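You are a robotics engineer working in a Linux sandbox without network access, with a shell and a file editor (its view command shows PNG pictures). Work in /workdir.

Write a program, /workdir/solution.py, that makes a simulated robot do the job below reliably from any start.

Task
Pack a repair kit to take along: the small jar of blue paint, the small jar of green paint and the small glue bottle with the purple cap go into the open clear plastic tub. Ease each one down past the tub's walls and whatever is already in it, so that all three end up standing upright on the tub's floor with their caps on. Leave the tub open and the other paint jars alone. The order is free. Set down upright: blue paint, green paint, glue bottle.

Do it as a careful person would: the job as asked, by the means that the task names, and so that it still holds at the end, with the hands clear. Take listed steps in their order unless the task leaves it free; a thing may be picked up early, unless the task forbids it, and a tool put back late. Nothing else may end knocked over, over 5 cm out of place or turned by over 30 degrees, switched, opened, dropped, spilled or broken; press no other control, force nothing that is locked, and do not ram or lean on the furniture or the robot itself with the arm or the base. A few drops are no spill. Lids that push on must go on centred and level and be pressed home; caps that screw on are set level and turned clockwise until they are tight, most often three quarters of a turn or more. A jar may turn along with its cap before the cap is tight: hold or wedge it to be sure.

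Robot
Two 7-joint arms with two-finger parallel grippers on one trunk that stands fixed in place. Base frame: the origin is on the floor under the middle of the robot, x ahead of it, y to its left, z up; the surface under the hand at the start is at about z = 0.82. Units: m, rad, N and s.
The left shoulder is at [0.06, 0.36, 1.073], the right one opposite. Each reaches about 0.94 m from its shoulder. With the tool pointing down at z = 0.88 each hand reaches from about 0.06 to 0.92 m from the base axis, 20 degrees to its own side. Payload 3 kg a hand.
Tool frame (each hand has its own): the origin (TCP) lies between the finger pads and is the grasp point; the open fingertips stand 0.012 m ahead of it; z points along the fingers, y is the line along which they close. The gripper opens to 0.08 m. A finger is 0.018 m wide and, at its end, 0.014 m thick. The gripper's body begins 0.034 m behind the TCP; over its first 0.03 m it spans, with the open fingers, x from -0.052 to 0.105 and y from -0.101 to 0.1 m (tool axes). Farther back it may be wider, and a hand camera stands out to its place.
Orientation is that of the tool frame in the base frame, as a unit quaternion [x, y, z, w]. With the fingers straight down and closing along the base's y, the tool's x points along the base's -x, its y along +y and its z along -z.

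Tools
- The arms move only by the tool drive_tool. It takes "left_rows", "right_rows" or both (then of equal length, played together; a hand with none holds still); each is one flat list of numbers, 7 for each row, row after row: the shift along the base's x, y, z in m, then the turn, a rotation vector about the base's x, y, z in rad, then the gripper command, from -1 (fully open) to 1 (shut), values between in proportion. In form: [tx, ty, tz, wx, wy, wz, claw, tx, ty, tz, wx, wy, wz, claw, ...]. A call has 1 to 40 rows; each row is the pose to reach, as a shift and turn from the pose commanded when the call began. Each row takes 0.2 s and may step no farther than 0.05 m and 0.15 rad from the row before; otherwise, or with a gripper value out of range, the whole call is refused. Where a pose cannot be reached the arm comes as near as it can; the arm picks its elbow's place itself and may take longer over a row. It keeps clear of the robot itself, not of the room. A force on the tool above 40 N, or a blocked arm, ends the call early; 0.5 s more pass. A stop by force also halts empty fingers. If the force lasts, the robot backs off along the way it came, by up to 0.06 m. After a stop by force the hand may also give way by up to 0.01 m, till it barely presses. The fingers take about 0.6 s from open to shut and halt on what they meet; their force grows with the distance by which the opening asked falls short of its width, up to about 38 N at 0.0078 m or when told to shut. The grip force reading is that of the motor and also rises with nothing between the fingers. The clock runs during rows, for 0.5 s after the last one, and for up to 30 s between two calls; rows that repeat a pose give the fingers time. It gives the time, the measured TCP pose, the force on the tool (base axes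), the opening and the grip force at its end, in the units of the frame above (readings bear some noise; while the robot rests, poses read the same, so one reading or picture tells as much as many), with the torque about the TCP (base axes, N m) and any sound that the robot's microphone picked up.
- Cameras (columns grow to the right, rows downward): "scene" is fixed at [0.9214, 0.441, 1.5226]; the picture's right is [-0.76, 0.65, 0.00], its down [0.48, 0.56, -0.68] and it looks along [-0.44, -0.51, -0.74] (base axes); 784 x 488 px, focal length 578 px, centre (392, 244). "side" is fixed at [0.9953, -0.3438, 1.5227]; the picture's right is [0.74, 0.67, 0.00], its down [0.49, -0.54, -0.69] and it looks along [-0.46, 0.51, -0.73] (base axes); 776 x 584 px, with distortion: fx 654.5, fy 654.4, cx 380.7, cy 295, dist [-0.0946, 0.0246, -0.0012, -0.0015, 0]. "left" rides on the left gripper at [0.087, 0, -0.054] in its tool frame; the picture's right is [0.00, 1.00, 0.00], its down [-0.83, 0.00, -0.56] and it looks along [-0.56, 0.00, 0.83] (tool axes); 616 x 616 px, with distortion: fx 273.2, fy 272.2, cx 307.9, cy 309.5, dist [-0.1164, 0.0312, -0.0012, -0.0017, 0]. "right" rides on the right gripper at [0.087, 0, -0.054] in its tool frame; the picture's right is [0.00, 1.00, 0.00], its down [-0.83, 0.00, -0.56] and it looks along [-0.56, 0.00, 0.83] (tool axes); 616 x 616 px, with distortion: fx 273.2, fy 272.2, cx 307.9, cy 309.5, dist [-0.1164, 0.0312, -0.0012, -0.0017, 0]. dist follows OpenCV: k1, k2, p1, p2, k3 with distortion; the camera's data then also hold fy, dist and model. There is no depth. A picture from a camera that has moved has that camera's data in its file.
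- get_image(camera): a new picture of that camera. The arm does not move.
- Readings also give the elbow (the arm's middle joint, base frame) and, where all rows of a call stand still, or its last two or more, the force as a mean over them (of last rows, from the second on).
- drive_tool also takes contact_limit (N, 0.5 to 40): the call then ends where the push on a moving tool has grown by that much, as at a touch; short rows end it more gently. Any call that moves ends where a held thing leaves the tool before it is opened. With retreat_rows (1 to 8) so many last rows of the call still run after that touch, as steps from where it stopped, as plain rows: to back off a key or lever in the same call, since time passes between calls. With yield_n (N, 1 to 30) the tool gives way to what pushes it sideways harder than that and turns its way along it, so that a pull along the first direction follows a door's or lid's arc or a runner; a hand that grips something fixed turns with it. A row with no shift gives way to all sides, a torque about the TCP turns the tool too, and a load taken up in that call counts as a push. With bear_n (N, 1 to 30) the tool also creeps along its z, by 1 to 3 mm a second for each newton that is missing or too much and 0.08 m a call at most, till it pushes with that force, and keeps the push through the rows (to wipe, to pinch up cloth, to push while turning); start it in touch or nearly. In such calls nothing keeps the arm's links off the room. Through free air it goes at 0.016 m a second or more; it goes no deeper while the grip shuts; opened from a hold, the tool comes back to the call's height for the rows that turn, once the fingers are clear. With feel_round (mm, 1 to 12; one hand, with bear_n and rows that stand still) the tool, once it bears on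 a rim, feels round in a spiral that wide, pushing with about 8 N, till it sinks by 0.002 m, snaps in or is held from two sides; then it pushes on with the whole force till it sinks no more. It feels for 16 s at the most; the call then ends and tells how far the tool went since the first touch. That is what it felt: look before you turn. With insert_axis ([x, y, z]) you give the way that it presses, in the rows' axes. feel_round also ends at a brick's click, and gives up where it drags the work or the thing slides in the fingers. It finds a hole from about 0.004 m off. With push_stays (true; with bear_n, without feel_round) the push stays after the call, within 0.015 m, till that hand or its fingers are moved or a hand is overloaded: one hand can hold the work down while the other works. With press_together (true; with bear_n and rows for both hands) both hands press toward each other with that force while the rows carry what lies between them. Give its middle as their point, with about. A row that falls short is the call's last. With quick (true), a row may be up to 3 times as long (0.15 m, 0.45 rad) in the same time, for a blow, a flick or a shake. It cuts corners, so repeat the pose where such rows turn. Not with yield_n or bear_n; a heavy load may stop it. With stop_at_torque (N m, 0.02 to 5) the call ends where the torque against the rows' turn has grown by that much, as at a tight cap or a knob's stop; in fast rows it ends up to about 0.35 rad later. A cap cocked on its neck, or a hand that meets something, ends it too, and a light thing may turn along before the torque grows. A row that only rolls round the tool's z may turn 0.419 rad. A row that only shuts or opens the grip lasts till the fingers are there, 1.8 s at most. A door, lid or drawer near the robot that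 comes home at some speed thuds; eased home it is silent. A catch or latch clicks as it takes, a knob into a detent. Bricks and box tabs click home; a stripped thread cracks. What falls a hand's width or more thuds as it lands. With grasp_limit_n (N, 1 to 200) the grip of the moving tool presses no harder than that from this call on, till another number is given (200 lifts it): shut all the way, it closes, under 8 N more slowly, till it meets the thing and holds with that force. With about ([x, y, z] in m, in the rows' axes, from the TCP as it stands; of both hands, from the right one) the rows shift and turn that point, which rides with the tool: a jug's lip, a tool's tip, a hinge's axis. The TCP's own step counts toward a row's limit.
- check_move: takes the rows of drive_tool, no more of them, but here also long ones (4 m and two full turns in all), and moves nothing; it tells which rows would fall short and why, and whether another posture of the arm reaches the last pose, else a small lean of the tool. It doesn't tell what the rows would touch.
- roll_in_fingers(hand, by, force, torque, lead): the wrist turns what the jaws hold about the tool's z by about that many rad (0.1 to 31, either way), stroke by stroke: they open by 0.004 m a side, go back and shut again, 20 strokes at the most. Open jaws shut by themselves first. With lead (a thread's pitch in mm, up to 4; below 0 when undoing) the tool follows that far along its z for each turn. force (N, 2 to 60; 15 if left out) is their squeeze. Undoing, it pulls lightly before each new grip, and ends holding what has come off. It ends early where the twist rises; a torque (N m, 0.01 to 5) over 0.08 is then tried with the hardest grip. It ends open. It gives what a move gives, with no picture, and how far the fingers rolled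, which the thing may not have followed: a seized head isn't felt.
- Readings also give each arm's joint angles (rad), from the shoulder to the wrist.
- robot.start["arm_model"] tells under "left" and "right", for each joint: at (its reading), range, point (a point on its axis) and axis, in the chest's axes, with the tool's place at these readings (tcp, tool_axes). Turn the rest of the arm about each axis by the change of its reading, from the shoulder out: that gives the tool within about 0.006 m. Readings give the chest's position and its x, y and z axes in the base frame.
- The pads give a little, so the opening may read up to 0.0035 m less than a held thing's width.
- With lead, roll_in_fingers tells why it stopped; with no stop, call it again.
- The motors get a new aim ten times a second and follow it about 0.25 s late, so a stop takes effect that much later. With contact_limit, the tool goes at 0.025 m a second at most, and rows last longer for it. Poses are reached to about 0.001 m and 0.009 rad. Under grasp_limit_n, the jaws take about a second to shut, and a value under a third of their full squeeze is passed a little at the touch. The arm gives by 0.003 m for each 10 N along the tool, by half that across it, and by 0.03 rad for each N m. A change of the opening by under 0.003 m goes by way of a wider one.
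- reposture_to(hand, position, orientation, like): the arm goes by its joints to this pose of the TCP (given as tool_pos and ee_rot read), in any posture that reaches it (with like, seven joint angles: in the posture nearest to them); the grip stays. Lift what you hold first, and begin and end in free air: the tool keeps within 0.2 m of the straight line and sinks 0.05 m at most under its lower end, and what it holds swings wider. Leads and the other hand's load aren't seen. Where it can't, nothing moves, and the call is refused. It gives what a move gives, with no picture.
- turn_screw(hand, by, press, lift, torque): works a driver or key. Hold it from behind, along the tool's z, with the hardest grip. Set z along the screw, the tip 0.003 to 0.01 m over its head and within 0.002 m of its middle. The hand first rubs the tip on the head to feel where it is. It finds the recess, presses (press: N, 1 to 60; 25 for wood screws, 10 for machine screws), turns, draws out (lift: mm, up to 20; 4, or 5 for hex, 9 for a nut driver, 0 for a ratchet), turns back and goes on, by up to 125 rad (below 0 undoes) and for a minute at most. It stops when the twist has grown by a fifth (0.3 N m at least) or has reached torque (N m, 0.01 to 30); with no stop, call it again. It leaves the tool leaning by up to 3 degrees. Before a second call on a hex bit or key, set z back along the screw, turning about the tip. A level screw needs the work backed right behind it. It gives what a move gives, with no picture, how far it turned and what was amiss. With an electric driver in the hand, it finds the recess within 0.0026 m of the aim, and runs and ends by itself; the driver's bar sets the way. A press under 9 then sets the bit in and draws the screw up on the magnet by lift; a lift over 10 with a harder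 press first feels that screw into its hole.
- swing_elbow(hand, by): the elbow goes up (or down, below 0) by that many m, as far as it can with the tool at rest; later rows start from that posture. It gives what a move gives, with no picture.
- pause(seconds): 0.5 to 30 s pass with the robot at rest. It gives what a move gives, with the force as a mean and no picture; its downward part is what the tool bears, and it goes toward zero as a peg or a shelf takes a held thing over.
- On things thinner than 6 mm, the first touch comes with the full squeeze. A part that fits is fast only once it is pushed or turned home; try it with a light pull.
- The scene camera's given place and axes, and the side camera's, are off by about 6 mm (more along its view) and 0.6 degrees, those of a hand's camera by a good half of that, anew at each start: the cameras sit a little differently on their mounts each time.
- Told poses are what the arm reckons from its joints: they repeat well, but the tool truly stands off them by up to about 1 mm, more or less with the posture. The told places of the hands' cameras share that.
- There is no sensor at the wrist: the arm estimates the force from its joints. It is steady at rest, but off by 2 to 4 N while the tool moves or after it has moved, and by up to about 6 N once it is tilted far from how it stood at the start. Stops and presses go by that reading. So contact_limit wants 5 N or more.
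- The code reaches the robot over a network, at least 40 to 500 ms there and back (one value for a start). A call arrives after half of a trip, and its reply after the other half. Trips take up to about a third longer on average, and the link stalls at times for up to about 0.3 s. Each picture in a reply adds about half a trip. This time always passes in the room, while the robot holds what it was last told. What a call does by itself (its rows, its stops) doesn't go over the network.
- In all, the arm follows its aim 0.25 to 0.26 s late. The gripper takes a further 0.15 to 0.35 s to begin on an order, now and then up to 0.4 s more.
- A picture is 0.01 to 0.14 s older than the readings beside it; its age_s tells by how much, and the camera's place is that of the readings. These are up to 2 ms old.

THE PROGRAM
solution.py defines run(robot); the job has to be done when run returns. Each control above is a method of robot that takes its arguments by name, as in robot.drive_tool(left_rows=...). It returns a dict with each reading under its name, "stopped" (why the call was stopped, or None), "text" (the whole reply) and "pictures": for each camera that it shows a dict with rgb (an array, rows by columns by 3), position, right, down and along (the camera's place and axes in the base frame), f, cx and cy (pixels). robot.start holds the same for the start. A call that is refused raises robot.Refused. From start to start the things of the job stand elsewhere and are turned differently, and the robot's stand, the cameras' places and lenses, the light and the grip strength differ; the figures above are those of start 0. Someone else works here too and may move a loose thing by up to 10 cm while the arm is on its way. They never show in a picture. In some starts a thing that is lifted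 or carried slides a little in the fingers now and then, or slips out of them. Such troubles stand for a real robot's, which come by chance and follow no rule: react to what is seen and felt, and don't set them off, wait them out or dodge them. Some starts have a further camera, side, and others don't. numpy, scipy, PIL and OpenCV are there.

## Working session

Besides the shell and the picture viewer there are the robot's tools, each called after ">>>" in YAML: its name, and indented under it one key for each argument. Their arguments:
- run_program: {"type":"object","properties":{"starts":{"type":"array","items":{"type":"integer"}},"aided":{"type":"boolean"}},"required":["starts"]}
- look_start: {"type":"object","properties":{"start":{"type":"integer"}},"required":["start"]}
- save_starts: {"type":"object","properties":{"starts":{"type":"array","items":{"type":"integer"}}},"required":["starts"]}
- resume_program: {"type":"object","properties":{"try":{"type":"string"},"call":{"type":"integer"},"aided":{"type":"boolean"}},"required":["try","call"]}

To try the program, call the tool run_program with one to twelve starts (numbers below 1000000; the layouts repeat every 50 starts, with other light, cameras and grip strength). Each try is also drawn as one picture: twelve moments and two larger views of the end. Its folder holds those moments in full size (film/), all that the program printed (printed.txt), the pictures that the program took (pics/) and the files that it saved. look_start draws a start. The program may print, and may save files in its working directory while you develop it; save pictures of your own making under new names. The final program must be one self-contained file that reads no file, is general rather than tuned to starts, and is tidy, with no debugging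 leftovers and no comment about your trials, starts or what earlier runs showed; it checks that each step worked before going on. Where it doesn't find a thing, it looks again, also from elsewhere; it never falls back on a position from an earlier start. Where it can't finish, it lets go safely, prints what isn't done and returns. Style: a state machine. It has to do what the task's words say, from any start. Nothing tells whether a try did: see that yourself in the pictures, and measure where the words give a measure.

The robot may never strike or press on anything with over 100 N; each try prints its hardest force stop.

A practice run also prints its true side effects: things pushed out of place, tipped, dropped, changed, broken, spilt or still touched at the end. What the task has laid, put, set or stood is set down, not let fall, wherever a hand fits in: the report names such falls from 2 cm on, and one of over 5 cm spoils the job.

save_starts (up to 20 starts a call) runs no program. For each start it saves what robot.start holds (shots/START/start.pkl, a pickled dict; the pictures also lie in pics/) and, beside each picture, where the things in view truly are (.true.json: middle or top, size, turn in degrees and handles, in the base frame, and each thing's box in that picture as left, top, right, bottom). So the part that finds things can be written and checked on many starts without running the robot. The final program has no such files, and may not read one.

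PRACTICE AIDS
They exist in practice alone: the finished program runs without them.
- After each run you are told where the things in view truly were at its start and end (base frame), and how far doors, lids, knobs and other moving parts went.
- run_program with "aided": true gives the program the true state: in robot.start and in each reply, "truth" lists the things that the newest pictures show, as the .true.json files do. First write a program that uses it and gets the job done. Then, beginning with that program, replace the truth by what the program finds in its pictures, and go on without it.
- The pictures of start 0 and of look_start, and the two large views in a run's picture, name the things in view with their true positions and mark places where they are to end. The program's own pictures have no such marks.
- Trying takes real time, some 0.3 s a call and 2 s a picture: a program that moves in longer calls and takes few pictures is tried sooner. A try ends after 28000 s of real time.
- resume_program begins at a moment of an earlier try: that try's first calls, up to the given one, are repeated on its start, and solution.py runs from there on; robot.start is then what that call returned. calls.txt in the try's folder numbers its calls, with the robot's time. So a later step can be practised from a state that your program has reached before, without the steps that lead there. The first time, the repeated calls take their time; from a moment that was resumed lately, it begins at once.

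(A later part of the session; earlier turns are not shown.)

```bash
cd /workdir && cat src/c_sight.py
```

```text
# ---------------------------------------------------------------- finding the things and the tub

def climb(score, start, steps, scales):
    """Pattern search for the best parameters; `score` takes a batch of them and the present scale."""
    best = np.array(start, float)
    pattern = np.array(list(itertools.product(*[(0, -step, step) if step else (0,) for step in steps])))
    for scale in scales:
        for _ in range(5):
            winner = score(best + scale * pattern, scale).argmax()
            best += scale * pattern[winner]
            if winner == 0:
                break
    return best


def edge_contrast(view, tone, outlines, depth, limit=1.0, counted=True):
    """For each closed outline: how far the tone inside exceeds that outside, summed along it, and its length in view."""
    pixels = view.project(outlines)
    along = np.roll(pixels, -1, axis=1) - np.roll(pixels, 1, axis=1)
    length = np.linalg.norm(along, axis=-1, keepdims=True) + 1e-6
    normal = along[..., ::-1] * [1, -1] / length
    normal *= np.sign((normal * length * (pixels - pixels.mean(axis=1, keepdims=True))).sum(axis=(1, 2), keepdims=True))
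    offset = normal * np.maximum(depth * view.focal[0] / np.linalg.norm(outlines - view.origin, axis=-1, keepdims=True), 1.0)
    inside, seen_inside = view.read(view.tones[tone], pixels - offset)
    outside, seen_outside = view.read(view.tones[tone], pixels + offset)
    weight = np.minimum(length[..., 0] / 2, 40) * seen_inside * seen_outside * counted
    return (weight * np.clip(inside - outside, -limit, limit)).sum(axis=1), weight.sum(axis=1)


def silhouettes(eye, feet, axes, low, high, radius):
    """The outlines of cylinders as seen from `eye`."""
    height = ((eye - feet) * axes).sum(axis=-1, keepdims=True)
    toward = eye - feet - height * axes
    distance = np.linalg.norm(toward, axis=-1, keepdims=True) + 1e-9
    toward /= distance
    tangent = np.arccos(np.minimum(radius / distance, 1))
    arc, side = np.linspace(-1, 1, 13), np.linspace(low, high, 6)[1:-1]
    near, far = tangent * arc, np.pi - (np.pi - tangent) * arc
    turn = np.hstack([np.where(height > high, far, near), tangent + 0 * side,
                      np.where(height < low, far, near)[:, ::-1], -tangent + 0 * side])[..., None]
    rise = np.r_[high + 0 * arc, side[::-1], low + 0 * arc, side][:, None]
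    return (feet[:, None] + rise * axes[:, None]
            + radius * (np.cos(turn) * toward[:, None] + np.sin(turn) * np.cross(axes, toward)[:, None]))


def covered(eye, points, feet, axes, low, high, radius):
    """Whether the rays from `eye` through the points also pass through the cylinders."""
    start, rays, axes = (eye - feet)[:, None], points - eye, axes[:, None]
    rise, climb_rate = (start * axes).sum(axis=-1), (rays * axes).sum(axis=-1) + 1e-9
    start, rays = start - rise[..., None] * axes, rays - climb_rate[..., None] * axes
    nearest = -(start * rays).sum(axis=-1) / ((rays ** 2).sum(axis=-1) + 1e-12)
    reach = (np.clip(rise + nearest * climb_rate, low, high) - rise) / climb_rate
    return np.linalg.norm(start + reach[..., None] * rays, axis=-1) < radius


def likeness(views, shape, feet, axes, depth, others=()):
    """How well the outlines of the cap and of the band show in the views (0 to 1 each), and the cap outline's pixels."""
    sums = np.zeros((2, 2, len(feet)))
    for view, k in itertools.product(views, (0, 1)):
        outlines = silhouettes(view.origin, feet, axes, *shape.parts[k])
        bare = ~covered(view.origin, outlines, feet, axes, *shape.parts[1 - k])
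        for other in others:
            low, high, radius = 0.0, other.shape.height + 0.001, other.shape.radius + 0.001
            bare &= ~covered(view.origin, outlines, other.foot[None], other.axis[None], low, high, radius)
        sums[k] += edge_contrast(view, shape.tones[k], outlines, depth, counted=bare)
    return *(sums[:, 0] / (sums[:, 1] + 25)), sums[0, 1]


def match(views, shape, feet, axes, depth, others=()):
    cap, band, _ = likeness(views, shape, feet, axes, depth, others)
    return 0.7 * cap + 0.3 * band


def resting(shape, rests, tub):
    """Feet and axes of things at rest on the bench or in the tub, from rows of the cap's x and y, tilt and heading."""
    axes = direction(rests[:, 2], rests[:, 3])
    rise = shape.radius * np.abs(np.sin(rests[:, 2])) + shape.height * np.maximum(-axes[:, 2], 0)
    feet = np.c_[rests[:, :2] - shape.cap_middle * axes[:, :2], rise]
    feet[:, 2] += BENCH_Z if tub is None else np.where(tub.outside(feet, RIM_INNER) < 0, FLOOR_Z, BENCH_Z)
    return feet, axes


def settle(views, thing, tub, others=(), scales=(4, 2, 1, 0.4)):
    """The thing's pose fitted to the views, from a pose nearby; a standing thing stays standing, a lying one lying."""
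    shape = thing.shape
    leaning = not thing.upright and thing.tilt < 1.55
    steps = (0.001, 0.001, 0.04 if leaning else 0, 0 if thing.upright else 0.04)
    rest = climb(lambda rests, scale: match(views, shape, *resting(shape, rests, tub), 0.001 * max(scale, 0.8), others),
                 [*thing.at(shape.cap_middle)[:2], thing.tilt, thing.heading], steps, scales)
    feet, axes = resting(shape, rest[None], tub)
    return Thing(thing.name, feet[0], axes[0])


def evidence(views, thing, others=()):
    """How well the thing's cap and band show at its pose, and the pixels of cap outline that tell so."""
    return np.ravel(likeness(views, thing.shape, thing.foot[None], thing.axis[None], 0.002, others))


def cap_spots(views, tone, z, count):
    """The places at height z where the views agree best on a small patch of the tone."""
    step = 0.003
    grid = level_grid(*BENCH_AREA, z, step)
    values, seen = zip(*(view.sample(view.tones[tone], grid) for view in views))
    mean = (np.array(values) * seen).sum(axis=0) / (np.sum(seen, axis=0) + 0.3)
    patch = blur(mean, 2) - blur(mean, 8)
    cells = np.argwhere((patch == cv2.dilate(patch, np.ones((7, 7), np.uint8))) & (patch > 0.12))
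    return [grid[i, j, :2] for i, j in sorted(cells, key=lambda cell: -patch[tuple(cell)])[:count]]


def find_shapes(views, name, tub, bench, count, known):
    """Up to `count` more things of this name's shape, standing, lying or leaning on the tub, the clearest first."""
    shape, found = SHAPES[name], []
    for tilt, handicap in ((0, 0.0), (np.pi / 2, 0.0), (0.5, 0.06), (1.0, 0.06)):
        headings = np.radians(np.arange(0, 360, 20)) if tilt else [0.0]
        z = BENCH_Z + 0.002 + shape.cap_middle * np.cos(tilt) + shape.radius * np.sin(tilt)
        for spot in cap_spots(views, shape.tones[0], z, count + 5):
            if not bench.has_place_at(spot) or (handicap and tub.outside(spot, RIM_OUTER) > 0.04):
                continue
            feet, axes = resting(shape, np.array([[*spot, tilt, heading] for heading in headings]), tub)
            rough = match(views, shape, feet, axes, 0.005)
            if rough.max() > 0.25:
                thing = settle(views, Thing(name, feet[rough.argmax()], axes[rough.argmax()]), tub, (), (4, 2, 1))
                cap, band, _ = evidence(views, thing)
                found.append((0.7 * cap + 0.3 * band - handicap, thing))
    kept = []
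    for score, thing in sorted(found, key=lambda entry: -entry[0]):
        if score > 0.44 and not any(overlap(thing, other) for other in (*known, *kept)):
            kept.append(thing)
    return [settle(views, thing, tub, [t for t in kept if t is not thing], (2, 1, 0.4)) for thing in kept[:count]]


def overlap(first, second):
    cores = [np.array([t.at(h) for h in np.linspace(0.012, t.shape.height - 0.006, 4)]) for t in (first, second)]
    return np.linalg.norm(cores[0][:, None] - cores[1], axis=-1).min() < 0.022


def paint_colours(views, jar):
    """The shares of blue, green and other paint among what shows of the jar's paint."""
    across = np.cross(jar.axis, [0.6, 0.48, 0.64])
    across /= np.linalg.norm(across)
    turn = np.linspace(0, 2 * np.pi, 36, endpoint=False)[:, None]
    normals = np.cos(turn) * across + np.sin(turn) * np.cross(jar.axis, across)
    heights = np.linspace(0.006, 0.033, 10)
    points = jar.foot + heights[:, None, None] * jar.axis + JAR.parts[1][2] * normals
    votes = np.zeros(3)
    for view in views:
        rays = view.origin - points
        rays /= np.linalg.norm(rays, axis=-1, keepdims=True)
        values, seen = view.sample(blur(view.rgb, 0.8), points)
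        weight = seen * ((rays * normals).sum(axis=-1) > 0.35)
        (red, blue), light = np.moveaxis(chroma(values) - view.wood[0], -1, 0), values.max(axis=-1) / view.wood[1]
        kinds = ((blue - red > 0.25) & ((light < 0.42) | (blue - red > 0.85)),
                 (blue < -0.3) & (red < -0.02),
                 (blue < -0.55) & (red > 0.07))
        votes += [(weight * kind).sum() for kind in kinds]
    return votes / (votes.sum() + 5)


def rim_outline(outline, tubs):
    """Points round one of the rim's outlines, for rows of the tub's x, y and yaw."""
    length, width, radius = outline
    turn = np.linspace(0, np.pi / 2, 6)
    corner = np.c_[length - radius + radius * np.cos(turn), width - radius + radius * np.sin(turn)]
    quarter = np.r_[[[length, (width - radius) / 2.5]], corner, [[x * (length - radius), width] for x in np.arange(0.86, 0, -0.16)]]
    half = np.r_[quarter, quarter[::-1] * [-1, 1]]
    return np.array([Tub(row[:2], row[2]).to_base(np.r_[half, -half], RIM_Z) for row in tubs])


def rim_likeness(views, tubs, depth):
    """How well the rim shows as a pale band (about 0 to 1), and the pixels of its outline in view."""
    outer, inner, limit = rim_outline(RIM_OUTER, tubs), rim_outline(RIM_INNER, tubs), 0.15
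    contrast, pixels = sum(np.array(edge_contrast(view, "pale", outer, depth, limit)) for view in views)
    inner_contrast = sum(edge_contrast(view, "pale", inner, min(depth, 0.002), limit)[0] for view in views)
    return (contrast - 0.5 * inner_contrast) / limit / (pixels + 100), pixels


def settle_tub(views, tub, scales=(4, 2, 1, 0.4)):
    fit = climb(lambda tubs, scale: rim_likeness(views, tubs, max(0.001 * scale, 0.001))[0],
                [*tub.centre, tub.yaw], (0.001, 0.001, 0.015), scales)
    return Tub(fit[:2], fit[2])


def rim_evidence(views, tub):
    return np.ravel(rim_likeness(views, np.array([[*tub.centre, tub.yaw]]), 0.0015))


def find_tub(views, area=BENCH_AREA):
    """The tub, from the edges that the views agree on at the rim's height; None if it doesn't show."""
    step, half = 0.002, 50
    grid = level_grid(*area, RIM_Z, step)
    slopes, cover = np.zeros((2, *grid.shape[:2]), np.float32), 0.5
    for view in views:
        pale, seen = view.sample(view.tones["pale"], grid)
        slope, seen = np.array(np.gradient(blur(pale, 0.8))), cv2.erode(seen, np.ones((5, 5), np.uint8))
        slopes += seen * slope / np.maximum(np.linalg.norm(slope, axis=0), 0.04)
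        cover = cover + seen
    slopes = np.pad(slopes / cover, ((0, 0), (half, half), (half, half)))
    cells = step * np.moveaxis(np.mgrid[-half:half + 1, -half:half + 1], 0, -1)
    guesses = []
    for yaw in np.radians(np.arange(0, 180, 4)):
        inside = blur(np.float32(Tub(np.zeros(2), yaw).outside(cells, RIM_OUTER) < 0), 1.0)
        score = sum(cv2.matchTemplate(a, b, cv2.TM_CCORR) for a, b in zip(slopes, np.gradient(inside)))
        guesses.append((score.max(), Tub(grid[np.unravel_index(score.argmax(), score.shape)][:2], yaw)))
    fits = [settle_tub(views, tub, (2, 1, 0.4)) for _, tub in sorted(guesses, key=lambda guess: -guess[0])[:3]]
    best = max(fits, key=lambda tub: rim_evidence(views, tub)[0])
    return best if rim_evidence(views, best)[0] > 0.3 else None


def name_jars(views, jars, wanted):
    """The jars under their names; each wanted name goes to the first jar that shows that paint."""
    named, wanted = [], set(wanted)
    for jar in jars:
        shares = paint_colours(views, jar)
        name = (BLUE, GREEN, OTHER)[shares.argmax()]
        named.append(replace(jar, name=name if name in wanted and 2 * shares.max() - shares.sum() > 0.25 else OTHER))
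        wanted.discard(named[-1].name)
    return named


def find_things(views, tub, bench, known):
    """The things that show in the views besides the known ones."""
    views = [view.without(known) for view in views]
    wanted = set(KIT) - {thing.name for thing in known}
    bottles = find_shapes(views, GLUE, tub, bench, 1, known) if GLUE in wanted else []
    jars = find_shapes(views, OTHER, tub, bench, 4, (*known, *bottles))
    return name_jars(views, jars, wanted) + bottles


def refit(views, thing, tub, things):
    """The thing fitted anew, or None if it isn't where it was; and the pixels of outline that tell so."""
    others = [other for other in things if other is not thing]
    fit = settle(views, thing, tub, others, (2, 1, 0.4))
    cap, _, pixels = evidence(views, fit, others)
    return fit if cap > 0.33 and np.linalg.norm(fit.middle - thing.middle) < 0.008 else None, pixels


def bench_shows(views, points):
    """Whether bare wood, and whether wood or the cutting mat, is seen through each point in one of the views."""
    bare = flat = np.zeros(points.shape[:2], bool)
    for view in views:
        values, seen = view.sample(blur(view.rgb, 1.2), points)
        hue = chroma(values) - view.wood[0]
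        wood = (np.linalg.norm(hue, axis=-1) < 0.15) & (values[..., 1] > 0.5 * view.wood[1]) & (seen > 0.99)
        mat = (hue[..., 0] < -0.55) & (np.abs(hue[..., 1] - 0.3) < 0.25) & (seen > 0.99)
        bare, flat = bare | wood, flat | wood | mat
    return bare, flat


class BenchMap:
    """Where the bench begins, and how far each place is from anything but wood, from clutter and from bulky things."""
    STEP = 0.005

    def __init__(self, views, tub, earlier):
        self.grid = level_grid(*BENCH_AREA, BENCH_Z, self.STEP)
        bare, flat = bench_shows(views, self.grid)
        self.front = earlier.front if earlier else np.median(self.grid[self.broad(bare).argmax(axis=0), 0, 0])
        self.flat = flat | (self.grid[..., 0] < self.front + 0.02) | (tub.outside(self.grid, RIM_OUTER) < 0.03)
        self.openness, self.clear = self.depth(np.pad(bare[1:-1, 1:-1], 1)), self.depth(self.flat)
        low = self.flat | bench_shows(views, self.grid + 0.05 * UP)[1]
        self.bulk = earlier.bulk if earlier else self.depth(~self.broad(~low))

    @staticmethod
    def broad(mask):
        return cv2.morphologyEx(np.uint8(mask), cv2.MORPH_OPEN, cv2.getStructuringElement(cv2.MORPH_ELLIPSE, (9, 9))) > 0

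    def depth(self, mask):
        return self.STEP * cv2.distanceTransform(cv2.medianBlur(np.uint8(mask), 3), cv2.DIST_L2, 5)

    def account_for(self, things):
        """What these things cover is no clutter."""
        for thing, share in itertools.product(things, (0.2, 0.8)):
            self.flat |= np.linalg.norm((self.grid - thing.at(share * thing.shape.height))[..., :2], axis=-1) < 0.044
        self.clear = self.depth(self.flat)

    def look_up(self, table, points):
        cells = np.rint((points[..., :2] - self.grid[0, 0, :2]) / self.STEP).astype(int)
        cells = np.clip(cells, 0, np.array(table.shape) - 1)
        return table[cells[..., 0], cells[..., 1]]

    def has_place_at(self, point):
        return point[0] > self.front - 0.015 and self.look_up(self.bulk, point) > 0.005
```

```bash
cd /workdir && cat src/d_plan.py
```

```text
# ---------------------------------------------------------------- hand geometry and planning

PAD_AHEAD = 0.0035
PAD_HALF = 0.0085
WRIST_REACH = 0.707
CLUTTER_HEIGHT = 0.02
DETOUR_COST = 15.0
YAWS = np.radians(np.arange(0, 360, 10))
LEANS = np.radians([0, 10, -10, 18, -18, 25, -25])
STEEP_LEANS = np.radians([-50, -45, -40, -30, -15, 0, 10, 20, 27, 33, 40])
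SLOTS = [(-0.042, 0.0), (0.0, 0.0), (0.042, 0.0)]
SPARE_SLOTS = [(along, across) for along in np.linspace(-0.048, 0.048, 9) for across in (-0.004, 0.004)]


@dataclass(frozen=True, eq=False)
class Pose:
    """The TCP's place, the hand's turn about the vertical, and its lean about the closing line (camera side down)."""
    position: np.ndarray
    yaw: float
    lean: float

    @property
    def axes(self):
        return tool_axes(self.yaw, self.lean)

    def moved(self, shift):
        return replace(self, position=self.position + shift)

    def at_height(self, z):
        return self.moved((z - self.position[2]) * UP)


def tool_axes(yaw, lean):
    """Columns: the tool's x, y and z in the base frame. Takes arrays too."""
    yaw, lean = np.broadcast_arrays(yaw, lean)
    ahead = np.stack([np.cos(yaw), np.sin(yaw), 0 * yaw], axis=-1)
    c, s = np.cos(lean)[..., None], np.sin(lean)[..., None]
    return np.stack([-c * ahead - s * UP, np.cross(UP, ahead), s * ahead - c * UP], axis=-1)


def finger_points(gap):
    """Points on the outside of the fingers, in the tool frame."""
    points = [(x, side * gap / 2, 0.012) for x in (-0.009, 0.009) for side in (-1, 1)]
    for z in (0.012, 0.004, -0.005, -0.008, -0.011, -0.014, -0.018, -0.023, -0.03):
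        thick = np.interp(-z, [0.005, 0.023], [0.0145, 0.0264])
        points += [(x, side * (gap / 2 + thick), z) for x in (-0.0095, 0, 0.0095) for side in (-1, 1)]
    return np.array(points)


PALM_POINTS = np.array(
    [(side * x, y, z) for x, z in ((0.019, -0.034), (0.025, -0.045), (0.033, -0.09))
     for y in np.linspace(-0.102, 0.102, 21) for side in (-1, 1)]
    + [(x, y, z) for x, z in ((-0.053, -0.045), (-0.035, -0.045), (0.07, -0.056), (0.09, -0.047), (0.106, -0.062))
       for y in np.linspace(-0.017, 0.017, 3)])


def in_base(points, tcp, axes):
    return tcp[..., None, :] + points @ np.swapaxes(axes, -1, -2)


def room_beside(points, thing):
    """How far each point is from the thing, when it comes down from above."""
    shape = thing.shape
    if thing.upright:
        parts = [(0.0, shape.radius, shape.shoulder), (0.0, shape.cap_radius, shape.height)]
    else:
        parts = [(h, shape.radius, shape.radius) for h in np.linspace(0.007, shape.height - 0.007, 5)]
    return np.min([corner_distance(np.linalg.norm((points - thing.at(h))[..., :2], axis=-1) - radius,
                                   points[..., 2] - thing.at(h)[2] - top) for h, radius, top in parts], axis=0)


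@dataclass(frozen=True, eq=False)
class Scene:
    """What is known to stand on the bench."""
    tub: Tub
    things: tuple
    bench: BenchMap

    def without(self, thing):
        return replace(self, things=tuple(other for other in self.things if other is not thing))

    def plus(self, thing):
        return replace(self, things=(*self.things, thing))

    def with_tub_at(self, tub):
        """The scene after the tub has been moved, with all that is in it."""
        tub = replace(tub, yaw=self.tub.yaw + wrapped(2 * (tub.yaw - self.tub.yaw)) / 2)
        turn = Rotation.from_rotvec((tub.yaw - self.tub.yaw) * UP)
        things = [Thing(thing.name, tub.to_base(self.tub.to_local(thing.foot), thing.foot[2]), turn.apply(thing.axis))
                  if self.tub.holds(thing) and tub.offset_from(self.tub) > 0.006 else thing for thing in self.things]
        return replace(self, tub=tub, things=tuple(things))

    def named(self, name):
        return next((thing for thing in self.things if thing.name == name), None)

    def room_at(self, points):
        """How far each point is from the tub's walls, the things and the clutter, when it comes down from above."""
        z = points[..., 2]
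        inward = -self.tub.outside(points, RIM_INNER) - WALL_TAPER * np.maximum(RIM_Z - z, 0)
        walls = corner_distance(np.maximum(inward, self.tub.outside(points, RIM_OUTER)), z - RIM_Z)
        clutter = corner_distance(self.bench.look_up(self.bench.clear, points), z - BENCH_Z - CLUTTER_HEIGHT)
        bulk = self.bench.look_up(self.bench.bulk, points) - 0.01
        return np.min([walls, clutter, bulk, *(room_beside(points, thing) for thing in self.things)], axis=0)

    def room_for(self, thing):
        """The gap that the thing would keep to everything else."""
        ring = thing.shape.radius * direction(np.full(24, np.pi / 2), np.linspace(0, 2 * np.pi, 24, endpoint=False))
        outline = np.concatenate([thing.at(h) + ring for h in np.linspace(0, thing.shape.height, 4)])
        outline[:, 2] = BENCH_Z + 0.02
        if self.tub.holds(thing):
            return min(self.room_at(outline).min(), 0.002 - self.tub.outside(outline, FLAT_FLOOR).max())
        return min(self.room_at(outline).min(), self.bench.look_up(self.bench.openness, outline).min())

    def top_along(self, start, end):
        """The height of the tallest thing near the level line between two points."""
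        line = np.linspace(start, end, 30)
        tops = [max(thing.at(thing.shape.height)[2], thing.foot[2] + thing.shape.radius) for thing in self.things
                if np.linalg.norm((line - thing.middle)[:, :2], axis=-1).min() < 0.06]
        if self.tub.outside(line, RIM_OUTER).min() < 0.05:
            tops.append(RIM_Z)
        return max([BENCH_Z + CLUTTER_HEIGHT, *tops])


class Reach:
    """What one arm can reach, from its shoulder's place and its links' lengths."""

    def __init__(self, hand, start):
        chest = np.array(start["chest axes"]).T
        self.shoulder = np.array(start["chest position"]) + chest @ np.array(start["arm_model"][hand]["point"][0])
        self.idle_turn = -SIDE[hand] * np.pi / 4

    def unwound(self, position, yaw):
        """The yaw, by whole turns brought within the wrist's travel."""
        offset = position - self.shoulder
        middle = np.arctan2(offset[1], offset[0]) + self.idle_turn
        return middle + wrapped(yaw - middle)

    def wrist(self, position, axes):
        """The wrist's middle, and the hand's turn counted from the arm's own direction."""
        flange = position - 0.207 * axes[..., 2]
        x, y = (((flange - self.shoulder) * axes[..., k]).sum(axis=-1, keepdims=True) for k in (0, 1))
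        return flange - 0.088 * (x * axes[..., 0] + y * axes[..., 1]) / np.hypot(x, y), np.arctan2(-y, -x)[..., 0]

    def strain(self, position, axes):
        """A cost of the pose and of the way up from it: infinite out of reach, and growing near the limits."""
        (low, turn), (high, _) = self.wrist(position, axes), self.wrist(position + 0.1 * UP, axes)
        stretch = np.maximum(*(np.linalg.norm(wrist - self.shoulder, axis=-1) for wrist in (low, high)))
        twist = wrapped(turn - self.idle_turn)
        cost = (np.maximum(stretch - 0.68, 0) / 0.02) ** 2 + 0.25 * (twist + self.idle_turn) ** 2
        possible = (stretch < WRIST_REACH) & (np.abs(twist) < np.radians(138)) & (low[..., 2] > BENCH_Z + 0.12)
        return np.where(possible, cost, np.inf)


def wrapped(angle):
    return (angle + np.pi) % (2 * np.pi) - np.pi


def tightness(room, least, ample):
    return np.where(room < least, np.inf, 4 * (np.maximum(ample - room, 0) / (ample - least)) ** 2)


def crowding(scene, thing, tcp, axes, gap):
    """A cost of hand poses about the thing for the room that they leave; infinite where the hand doesn't fit."""
    fingers, palm = in_base(finger_points(gap), tcp, axes), in_base(PALM_POINTS, tcp, axes)
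    inside = scene.tub.holds(thing)
    room = scene.room_at(np.concatenate([fingers, palm], axis=-2)).min(axis=-1)
    fits = ((fingers[..., 2].min(axis=-1) > (FLOOR_Z if inside else BENCH_Z) + 0.002)
            & (palm[..., 2].min(axis=-1) > BENCH_Z + 0.006) & (room_beside(palm, thing).min(axis=-1) > 0.002))
    return np.where(fits, tightness(room, 0.002, 0.007 if inside else 0.015), np.inf)


@dataclass(frozen=True, eq=False)
class Grasp:
    """One way to hold a thing."""
    cost: float
    hand: str
    pose: Pose
    height: float       # of the pads' middle along the thing
    width: float        # of the thing between the pads
    opening: float      # of the fingers on their way round it
    foot: np.ndarray    # of the thing, in the tool frame
    tilt: float         # of the thing toward the hand's yaw

    def resembles(self, other):
        return (self.hand == other.hand and np.linalg.norm(self.pose.position - other.pose.position) < 0.005
                and np.abs(self.pose.axes - other.pose.axes).max() < 0.1)


def grasp_options(reaches, scene, thing):
    """The ways in which a hand can take the thing; `scene` holds everything else."""
    shape = thing.shape
    cap, body = (shape.grip_at, 2 * shape.cap_radius), (0.022, 2 * shape.radius)
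    if thing.upright:
        holds = [(*cap, 0.0, 0.0)]
        sides, leans = [(YAWS + scene.tub.yaw, 0.0)], LEANS
    else:
        holds = [(*cap, 0.002, 0.0), (*body, 0.002, 2.0), (*cap, 0.006, 3.0), (*body, 0.006, 4.0)]
        sides = [(np.array([thing.heading]), thing.tilt), (np.array([thing.heading + np.pi]), -thing.tilt)]
        leans = STEEP_LEANS
    options = []
    for (height, width, rise, penalty), (yaws, tilt), spare in itertools.product(holds, sides, (0.02, 0.006)):
        axes = tool_axes(yaws[None, :], leans[:, None])
        tcp = thing.at(height) + rise * UP - PAD_AHEAD * axes[..., 2]
        room_cost = crowding(scene, thing, tcp, axes, width + spare) + penalty + (1.5 if spare < 0.01 else 0.0)
        for hand, reach in reaches.items():
            cost = room_cost + reach.strain(tcp, axes)
            options += [Grasp(cost[i, j], hand, Pose(tcp[i, j], yaws[j], leans[i]), height, width, width + spare,
                              (thing.foot - tcp[i, j]) @ axes[i, j], tilt)
                        for i, j in enumerate(cost.argmin(axis=1)) if np.isfinite(cost[i, j])]
    best = {}
    for grasp in sorted(options, key=lambda option: option.cost):
        best.setdefault((grasp.hand, grasp.pose.lean, grasp.tilt, grasp.height), grasp)
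    return list(best.values())


def later_grasps(shape):
    """The holds that a thing will allow once it has been stood up within reach."""
    return [Grasp(DETOUR_COST, hand, Pose(np.zeros(3), 0.0, lean), shape.grip_at, 2 * shape.cap_radius, 0.0,
                  PAD_AHEAD * UP - shape.grip_at * UP @ tool_axes(0.0, lean), 0.0) for hand in HANDS for lean in LEANS]


@dataclass(frozen=True, eq=False)
class Transfer:
    """One pick and one place by one hand."""
    cost: float
    thing: Thing
    grasp: Grasp
    goal: Thing
    place: Pose

    @property
    def release_gap(self):
        return self.grasp.width + 0.005

    @property
    def slack(self):
        """How far the thing can slide down in the fingers and still be held."""
        return self.thing.shape.height - self.grasp.height + PAD_HALF


def transfers(reaches, scene, thing, grasps, goal):
    """For each grasp that allows it, the best way to set the thing down at the goal."""
    if scene.room_for(goal) < (0.003 if scene.tub.holds(goal) else 0.015):
        return []
    found = []
    for grasp in grasps:
        lean = grasp.pose.lean + grasp.tilt - np.sign(grasp.tilt) * goal.tilt
        yaws = YAWS + scene.tub.yaw if goal.upright else np.array([goal.heading + np.pi * (grasp.tilt < 0)])
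        if abs(lean) > np.radians(66) or (scene.tub.holds(goal) and grasp.tilt):
            continue
        axes = tool_axes(yaws, lean)
        tcp = goal.foot - axes @ grasp.foot
        cost = reaches[grasp.hand].strain(tcp, axes)
        if np.isfinite(cost).any():
            cost = cost + crowding(scene, goal, tcp, axes, grasp.width + 0.005)
            cost += grasp.cost + 5 * (lean ** 2 + grasp.pose.lean ** 2)
            if np.isfinite(cost.min()):
                found.append(Transfer(cost.min(), thing, grasp, goal, Pose(tcp[cost.argmin()], yaws[cost.argmin()], lean)))
    return found


def cheapest(options):
    return min((option.cost for option in options), default=np.inf)


def packing_transfers(reaches, scene, todo):
    """Ways to set the first thing into the tub, each with the cost of packing the rest after it added."""
    grasps = [grasp_options(reaches, scene.without(thing), thing) if thing.upright else [] for thing in todo]
    grasps[1:] = [own + later_grasps(thing.shape) for own, thing in zip(grasps[1:], todo[1:])]

    def ways(scene, k, slots, left_out):
        rest, found = scene.without(todo[k]), []
        for slot in slots:
            goal = Thing(todo[k].name, scene.tub.to_base(slot, FLOOR_Z), UP)
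            options = transfers(reaches, rest, todo[k], grasps[k], goal)
            if options and k + 1 < len(todo):
                later = min(cheapest(ways(rest.plus(goal), k + 1, slots, left_out)), left_out)
                options = [replace(option, cost=option.cost + later) for option in options]
            found += [option for option in options if np.isfinite(option.cost)]
        return found

    return (ways(scene, 0, SLOTS, np.inf) or (len(todo) < 3 and ways(scene, 0, SPARE_SLOTS, np.inf))
            or ways(scene, 0, SLOTS, 100.0))


def free_spots(scene, near, count):
    """Bare places on the bench, apart from each other: open ones near the given point and near the robot first."""
    cells = scene.bench.grid[::2, ::2].reshape(-1, 3)
    room = np.min([scene.bench.look_up(scene.bench.openness, cells), scene.room_at(cells + 0.02 * UP),
                   cells[:, 0] - scene.bench.front - 0.03], axis=0)
    cost = (np.linalg.norm((cells - near)[:, :2], axis=-1) + 0.5 * np.abs(cells[:, 1])
            + 3 * np.maximum(cells[:, 0] - 0.74, 0) + 5 * np.maximum(0.07 - room, 0))
    spots = []
    for k in np.argsort(cost):
        if len(spots) < count and room[k] > 0.04 and all(np.linalg.norm(cells[k] - spot) > 0.04 for spot in spots):
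            spots.append(cells[k])
    return spots


def standing_transfers(reaches, scene, thing, grasps):
    """Ways to stand the thing on the bench where a hand can take it on from; `scene` holds everything else."""
    found = []
    for spot in free_spots(scene, thing.middle, 10):
        goal = Thing(thing.name, spot, UP)
        options = transfers(reaches, scene, thing, grasps, goal)
        if options:
            onward = min(cheapest(packing_transfers(reaches, scene.plus(goal), [goal])), 2 * DETOUR_COST)
            onward += 10 * np.linalg.norm(spot - thing.foot)
            found += [replace(option, cost=option.cost + onward) for option in options]
    return found


def laying_transfers(reaches, scene, thing, grasps):
    """Ways to lay the thing on the bench so that it can be stood up from there; `scene` holds everything else."""
    found = []
    for spot, heading in itertools.product(free_spots(scene, thing.middle, 6), np.radians([90, 120, 240, 270])):
        axis = direction(np.pi / 2, heading)
        goal = Thing(thing.name, spot + thing.shape.radius * UP - thing.shape.height / 2 * axis, axis)
        options = transfers(reaches, scene, thing, grasps, goal)
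        if options and np.linalg.norm(goal.foot - thing.foot) + np.linalg.norm(goal.at(0.06) - thing.at(0.06)) > 0.03:
            stood = Thing(thing.name, spot, UP)
            onward = cheapest(transfers(reaches, scene, goal, grasp_options(reaches, scene, goal), stood))
            onward += 10 * np.linalg.norm(spot - thing.foot)
            found += [replace(option, cost=option.cost + onward) for option in options if np.isfinite(onward)]
    return found


def next_transfers(reaches, scene, todo):
    """What can be done next toward packing the things, the best first."""
    def ranked(options, count=6):
        return sorted(options, key=lambda option: option.cost)[:count]

    for thing in todo:
        rest = scene.without(thing)
        if thing.upright:
            yield from ranked(packing_transfers(reaches, scene, [thing] + [t for t in todo if t is not thing]))
        grasps = grasp_options(reaches, rest, thing)
        yield from ranked(standing_transfers(reaches, rest, thing, grasps))
        if not thing.upright:
            yield from ranked(laying_transfers(reaches, rest, thing, grasps))


def viewpoint(reach, target, distance, yaw, lean):
    """A pose, turned about as given, from which the hand's camera looks nearly straight down on the target."""
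    yaws, leans = yaw + YAWS, np.radians([0, 8, 16, 24])
    axes = tool_axes(yaws[None, :], leans[:, None])
    tcp = target - axes @ (np.array([0.087, 0.0, -0.054]) + distance * np.array([-0.276, 0.0, 0.961]))
    cost = reach.strain(tcp, axes) + wrapped(YAWS) ** 2 + 10 * leans[:, None] ** 2 + 3 * (leans[:, None] - lean) ** 2
    i, j = np.unravel_index(cost.argmin(), cost.shape)
    return cost[i, j], Pose(tcp[i, j], yaws[j], leans[i])
```

```bash
cd /workdir && cat src/e_body.py harness.py drop.py
```

```text
# ---------------------------------------------------------------- motion

OPEN = 0.08
SHUT = 0.0
TRAVEL_Z = BENCH_Z + 0.16


class Body:
    """The two arms: straight moves between poses, the grippers, the hand cameras and the latest readings."""

    def __init__(self, robot):
        self.robot = robot
        self.reading = robot.start
        self.reach = {hand: Reach(hand, robot.start) for hand in HANDS}
        self.asked_gap = {hand: OPEN for hand in HANDS}
        self.mount = {hand: np.zeros(6) for hand in HANDS}

    def axes(self, hand):
        return Rotation.from_quat(self.reading[hand + "_ee_rot"]).as_matrix()

    def pose(self, hand):
        axes = self.axes(hand)
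        yaw = np.arctan2(-axes[0, 1], axes[1, 1])
        lean = np.arctan2(axes[0, 2] * np.cos(yaw) + axes[1, 2] * np.sin(yaw), -axes[2, 2])
        return Pose(np.array(self.reading[hand + "_tool_pos"]), yaw, lean)

    def gap(self, hand):
        return self.reading[hand + "_finger_gap"]

    def look(self, hand):
        picture = self.robot.get_image(camera=hand)["pictures"][hand]
        return View(picture, self.mount[hand], hand_mask(picture["rgb"].shape, self.gap(hand)))

    def corners(self, hand, poses):
        """Place, yaw and lean of the present pose and of the given ones."""
        return [np.r_[pose.position, self.reach[hand].unwound(pose.position, pose.yaw), pose.lean]
                for pose in (self.pose(hand), *poses)]

    def path(self, hand, poses, speed):
        """Place, yaw and lean for each row of a move through the poses; each leg starts and ends softly."""
        corners, states = self.corners(hand, poses), []
        for start, end in itertools.pairwise(corners):
            rows = max(np.linalg.norm((end - start)[:3]) / (0.2 * speed), np.linalg.norm((end - start)[3:]) / 0.13)
            weights = np.r_[0.5, np.ones(int(np.ceil(max(rows - 1, 0)))), 0.5]
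            states += [start + (end - start) * part for part in np.cumsum(weights) / weights.sum()]
        return states + corners[-1:]

    def rows(self, hand, states):
        start, back = self.pose(hand).position, self.axes(hand).T
        claw = 1 - 2 * self.asked_gap[hand] / OPEN
        return [float(value) for state in states for value in
                (*(state[:3] - start), *Rotation.from_matrix(tool_axes(*state[3:]) @ back).as_rotvec(), claw)]

    def can_follow(self, hand, poses):
        states = [start + (end - start) * part for start, end in itertools.pairwise(self.corners(hand, poses))
                  for part in (0.25, 0.5, 0.75, 1.0)]
        try:
            reply = self.robot.check_move(**{hand + "_rows": self.rows(hand, states)})
        except self.robot.Refused:
            return False
        return hand + " hand would fall short" not in reply

    def move_hands(self, routes, speed=0.2, **options):
        """Drive each hand through its poses; True if nothing stopped the move and all hands got there."""
        paths = {hand: self.path(hand, poses, speed) for hand, poses in routes.items()}
        length = max(map(len, paths.values()))
        paths = {hand: path + path[-1:] * (length - len(path)) for hand, path in paths.items()}
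        for part in np.array_split(np.arange(length), -(-length // 22)):
            rows = {hand + "_rows": self.rows(hand, [path[k] for k in part]) for hand, path in paths.items()}
            self.reading = self.robot.drive_tool(**rows, **options)
            if self.reading["stopped"]:
                return False
        return all(np.linalg.norm(self.pose(hand).position - poses[-1].position) < 0.004 for hand, poses in routes.items())

    def move(self, hand, *poses, gap=None, speed=0.2, **options):
        if gap is not None:
            self.asked_gap[hand] = gap
        return self.move_hands({hand: poses}, speed, **options)

    def way_to(self, hand, pose):
        """Poses that bring the hand to the given one over the top of everything on the bench."""
        here = self.pose(hand)
        before = [here.at_height(TRAVEL_Z)] if here.position[2] < TRAVEL_Z - 0.01 else []
        after = [pose.at_height(TRAVEL_Z)] if pose.position[2] < TRAVEL_Z - 0.01 else []
        return [*before, *after, pose]

    def park(self, *hands):
        spots = {hand: Pose(np.array([0.45, 0.48 * SIDE[hand], 1.08]), 0.0, 0.0) for hand in hands}
        routes = {hand: self.way_to(hand, spot) for hand, spot in spots.items()
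                  if np.linalg.norm(self.pose(hand).position - spot.position) > 0.02}
        return not routes or self.move_hands(routes)

    def grip(self, hand, *gaps):
        """Take the fingers through the openings, one a row, with the arm at rest."""
        rows = [float(value) for gap in (*gaps, gaps[-1]) for value in (0, 0, 0, 0, 0, 0, 1 - 2 * gap / OPEN)]
        self.asked_gap[hand] = gaps[-1]
        self.reading = self.robot.drive_tool(**{hand + "_rows": rows})
        return self.gap(hand)


# ======== development harness
import pickle, time, traceback
N={'slate blue paint pot':BLUE,'moss green paint pot':GREEN,'super glue bottle':GLUE,'yellow ochre paint pot':OTHER,'storage tub':'tub'}
class Spy:
    def __init__(s,robot):
        s.r=robot;s.start=robot.start;s.Refused=robot.Refused;s.log=open('log.txt','w');s.W={};s.shots=[];s.p=None;s.state='';s.rel=None;s.note(robot.start)
    def say(s,*a): print(round(s.p.body.reading['clock'],1) if s.p else 0,*a,file=s.log,flush=True)
    def note(s,r):
        held=s.p.transfer.thing.name if s.p and s.p.holding else None
        for t in r.get('truth',[]):
            k=N.get(t['name'])
            if not k: continue
            if k in s.W and k!=held and (np.linalg.norm(np.array(t['centre'])-s.W[k]['centre'])>(.0012 if k=='tub' else .0025) or abs(t.get('tilt',0)-s.W[k].get('tilt',0))>4): s.say('   !moved',k,s.W[k]['centre'],'->',t['centre'],'yaw',t['yaw'],'tilt',t.get('tilt'))
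            s.W[k]=t
            if k==held and s.p.hand+'_tool_pos' in r:
                rel=(np.array(t['centre'])-r[s.p.hand+'_tool_pos'])@Rotation.from_quat(r[s.p.hand+'_ee_rot']).as_matrix()
                if s.rel is not None and np.linalg.norm(rel-s.rel)>.003: s.say('   !slid',k,(rel*1e3).round(),'was',(s.rel*1e3).round(),'tilt',t.get('tilt'),'gap',r[s.p.hand+'_finger_gap'],'tcp',r[s.p.hand+'_tool_pos'],'t',r['clock']);s.rel=rel
                if s.rel is None: s.rel=rel
        if not held: s.rel=None
    def __getattr__(s,n):
        def call(**k):
            r=getattr(s.r,n)(**k)
            if n=='get_image':
                s.shots.append((k['camera'],r['pictures'][k['camera']],{a:b for a,b in s.p.body.reading.items() if a not in('pictures','arm_model','truth','text')},s.state,r.get('truth',[])))
            if n=='check_move':
                if any('short' in a for a in r): s.say('   check:',r['text'].replace('\n',' ')[:200])
            else: s.note(r)
            if r.get('stopped'):
                h=[h for h in HANDS if h+'_rows' in k][0]
                s.say('   stop',r['stopped'][:70],r[h+'_tool_pos'],r[h+'_contact_force'],r[h+'_finger_gap'])
            return r
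        return call
class Logged(Packer):
    def step(self,state):
        s=self.body.robot;s.state=state.name;n=len(s.shots);t0=time.process_time()
        nxt=Packer.step(self,state);x=''
        if state is State.PLAN and nxt is State.APPROACH:
            t=self.transfer;x=f"{t.thing.name} {t.grasp.hand} c{t.cost:.1f} h{t.grasp.height} open{t.grasp.opening:.3f} pick{np.degrees([t.grasp.pose.yaw,t.grasp.pose.lean]).round()} place{np.degrees([t.place.yaw,t.place.lean]).round()} goal{t.goal.foot.round(3)} tilt{np.degrees(t.goal.tilt):.0f}"
        if state in(State.CALIBRATE,State.SEARCH,State.INSPECT,State.FOLLOW_TUB) and self.scene:
            x=f"tub{self.scene.tub.centre.round(3)}{np.degrees(self.scene.tub.yaw):.0f} "+' '.join(f"{t.name[:3]}{t.middle[:2].round(3)}"+('' if t.upright else f"t{np.degrees(t.tilt):.0f}h{np.degrees(t.heading):.0f}") for t in self.scene.things)
        if state in(State.GRASP,State.LOWER) : x=f"gap {self.body.gap(self.hand)} dz {(self.body.pose(self.hand).position-(self.transfer.place if state is State.LOWER else self.transfer.grasp.pose).position)[2]*1e3:.1f} in hand {None if s.rel is None else (s.rel*1e3).round()}"
        s.say(state.name,'>',nxt.name,f'#{len(s.shots)} cpu{time.process_time()-t0:.1f}',x)
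        return nxt
def run(robot):
    s=Spy(robot);s.p=p=Logged(s)
    try: p.run()
    except Exception: s.say(traceback.format_exc());raise
    finally:
        s.say('END',{k:(t['centre'],t.get('tilt')) for k,t in s.W.items()})
        pickle.dump(s.shots,open('shots.pkl','wb'));pickle.dump({h:(p.body.mount[h],0,0) for h in HANDS},open('mounts.pkl','wb'))

# ======== practice-only: deliberate drops
DROPS=2;DROP_FROM=.45;DROP_P=.5
_ga=Spy.__getattr__
def _sab(s,n):
    f=_ga(s,n)
    if n!='drive_tool': return f
    def call(**k):
        if 'rng' not in s.__dict__: s.rng=np.random.default_rng(int(time.time()*1e3)%100000);s.nd=0
        p=s.p
        if s.state=='CARRY' and p.holding and s.nd<DROPS and p.scene.tub.holds(p.transfer.goal):
            key=p.hand+'_rows';R=np.reshape(k[key],(-1,7))
            if np.hypot(*R[-1,:2])>.03 and s.rng.random()<(1 if p.transfer.thing.name==GLUE and s.nd==0 else DROP_P):
                i=int(s.rng.uniform(DROP_FROM,1.)*len(R));R=np.r_[R,R[-1:].repeat(6,0)];R[i:i+2,6]=0.;s.nd+=1
                s.say('   !sabotage',p.transfer.thing.name,i,len(R)-6);k[key]=[float(x) for x in R.ravel()]
                f(**k);r=s.r.pause(seconds=2);s.note(r);t=s.W[p.transfer.thing.name];tub=Tub(np.array(s.W['tub']['centre'][:2]),np.radians(s.W['tub']['yaw']))
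                s.say('   !landed',tub.to_local(np.array(t['centre'])).round(3),t['centre'][2],'tilt',t['tilt'],'yaw rel',t['yaw']-s.W['tub']['yaw'])
                return r
        return f(**k)
    return call
Spy.__getattr__=_sab
```

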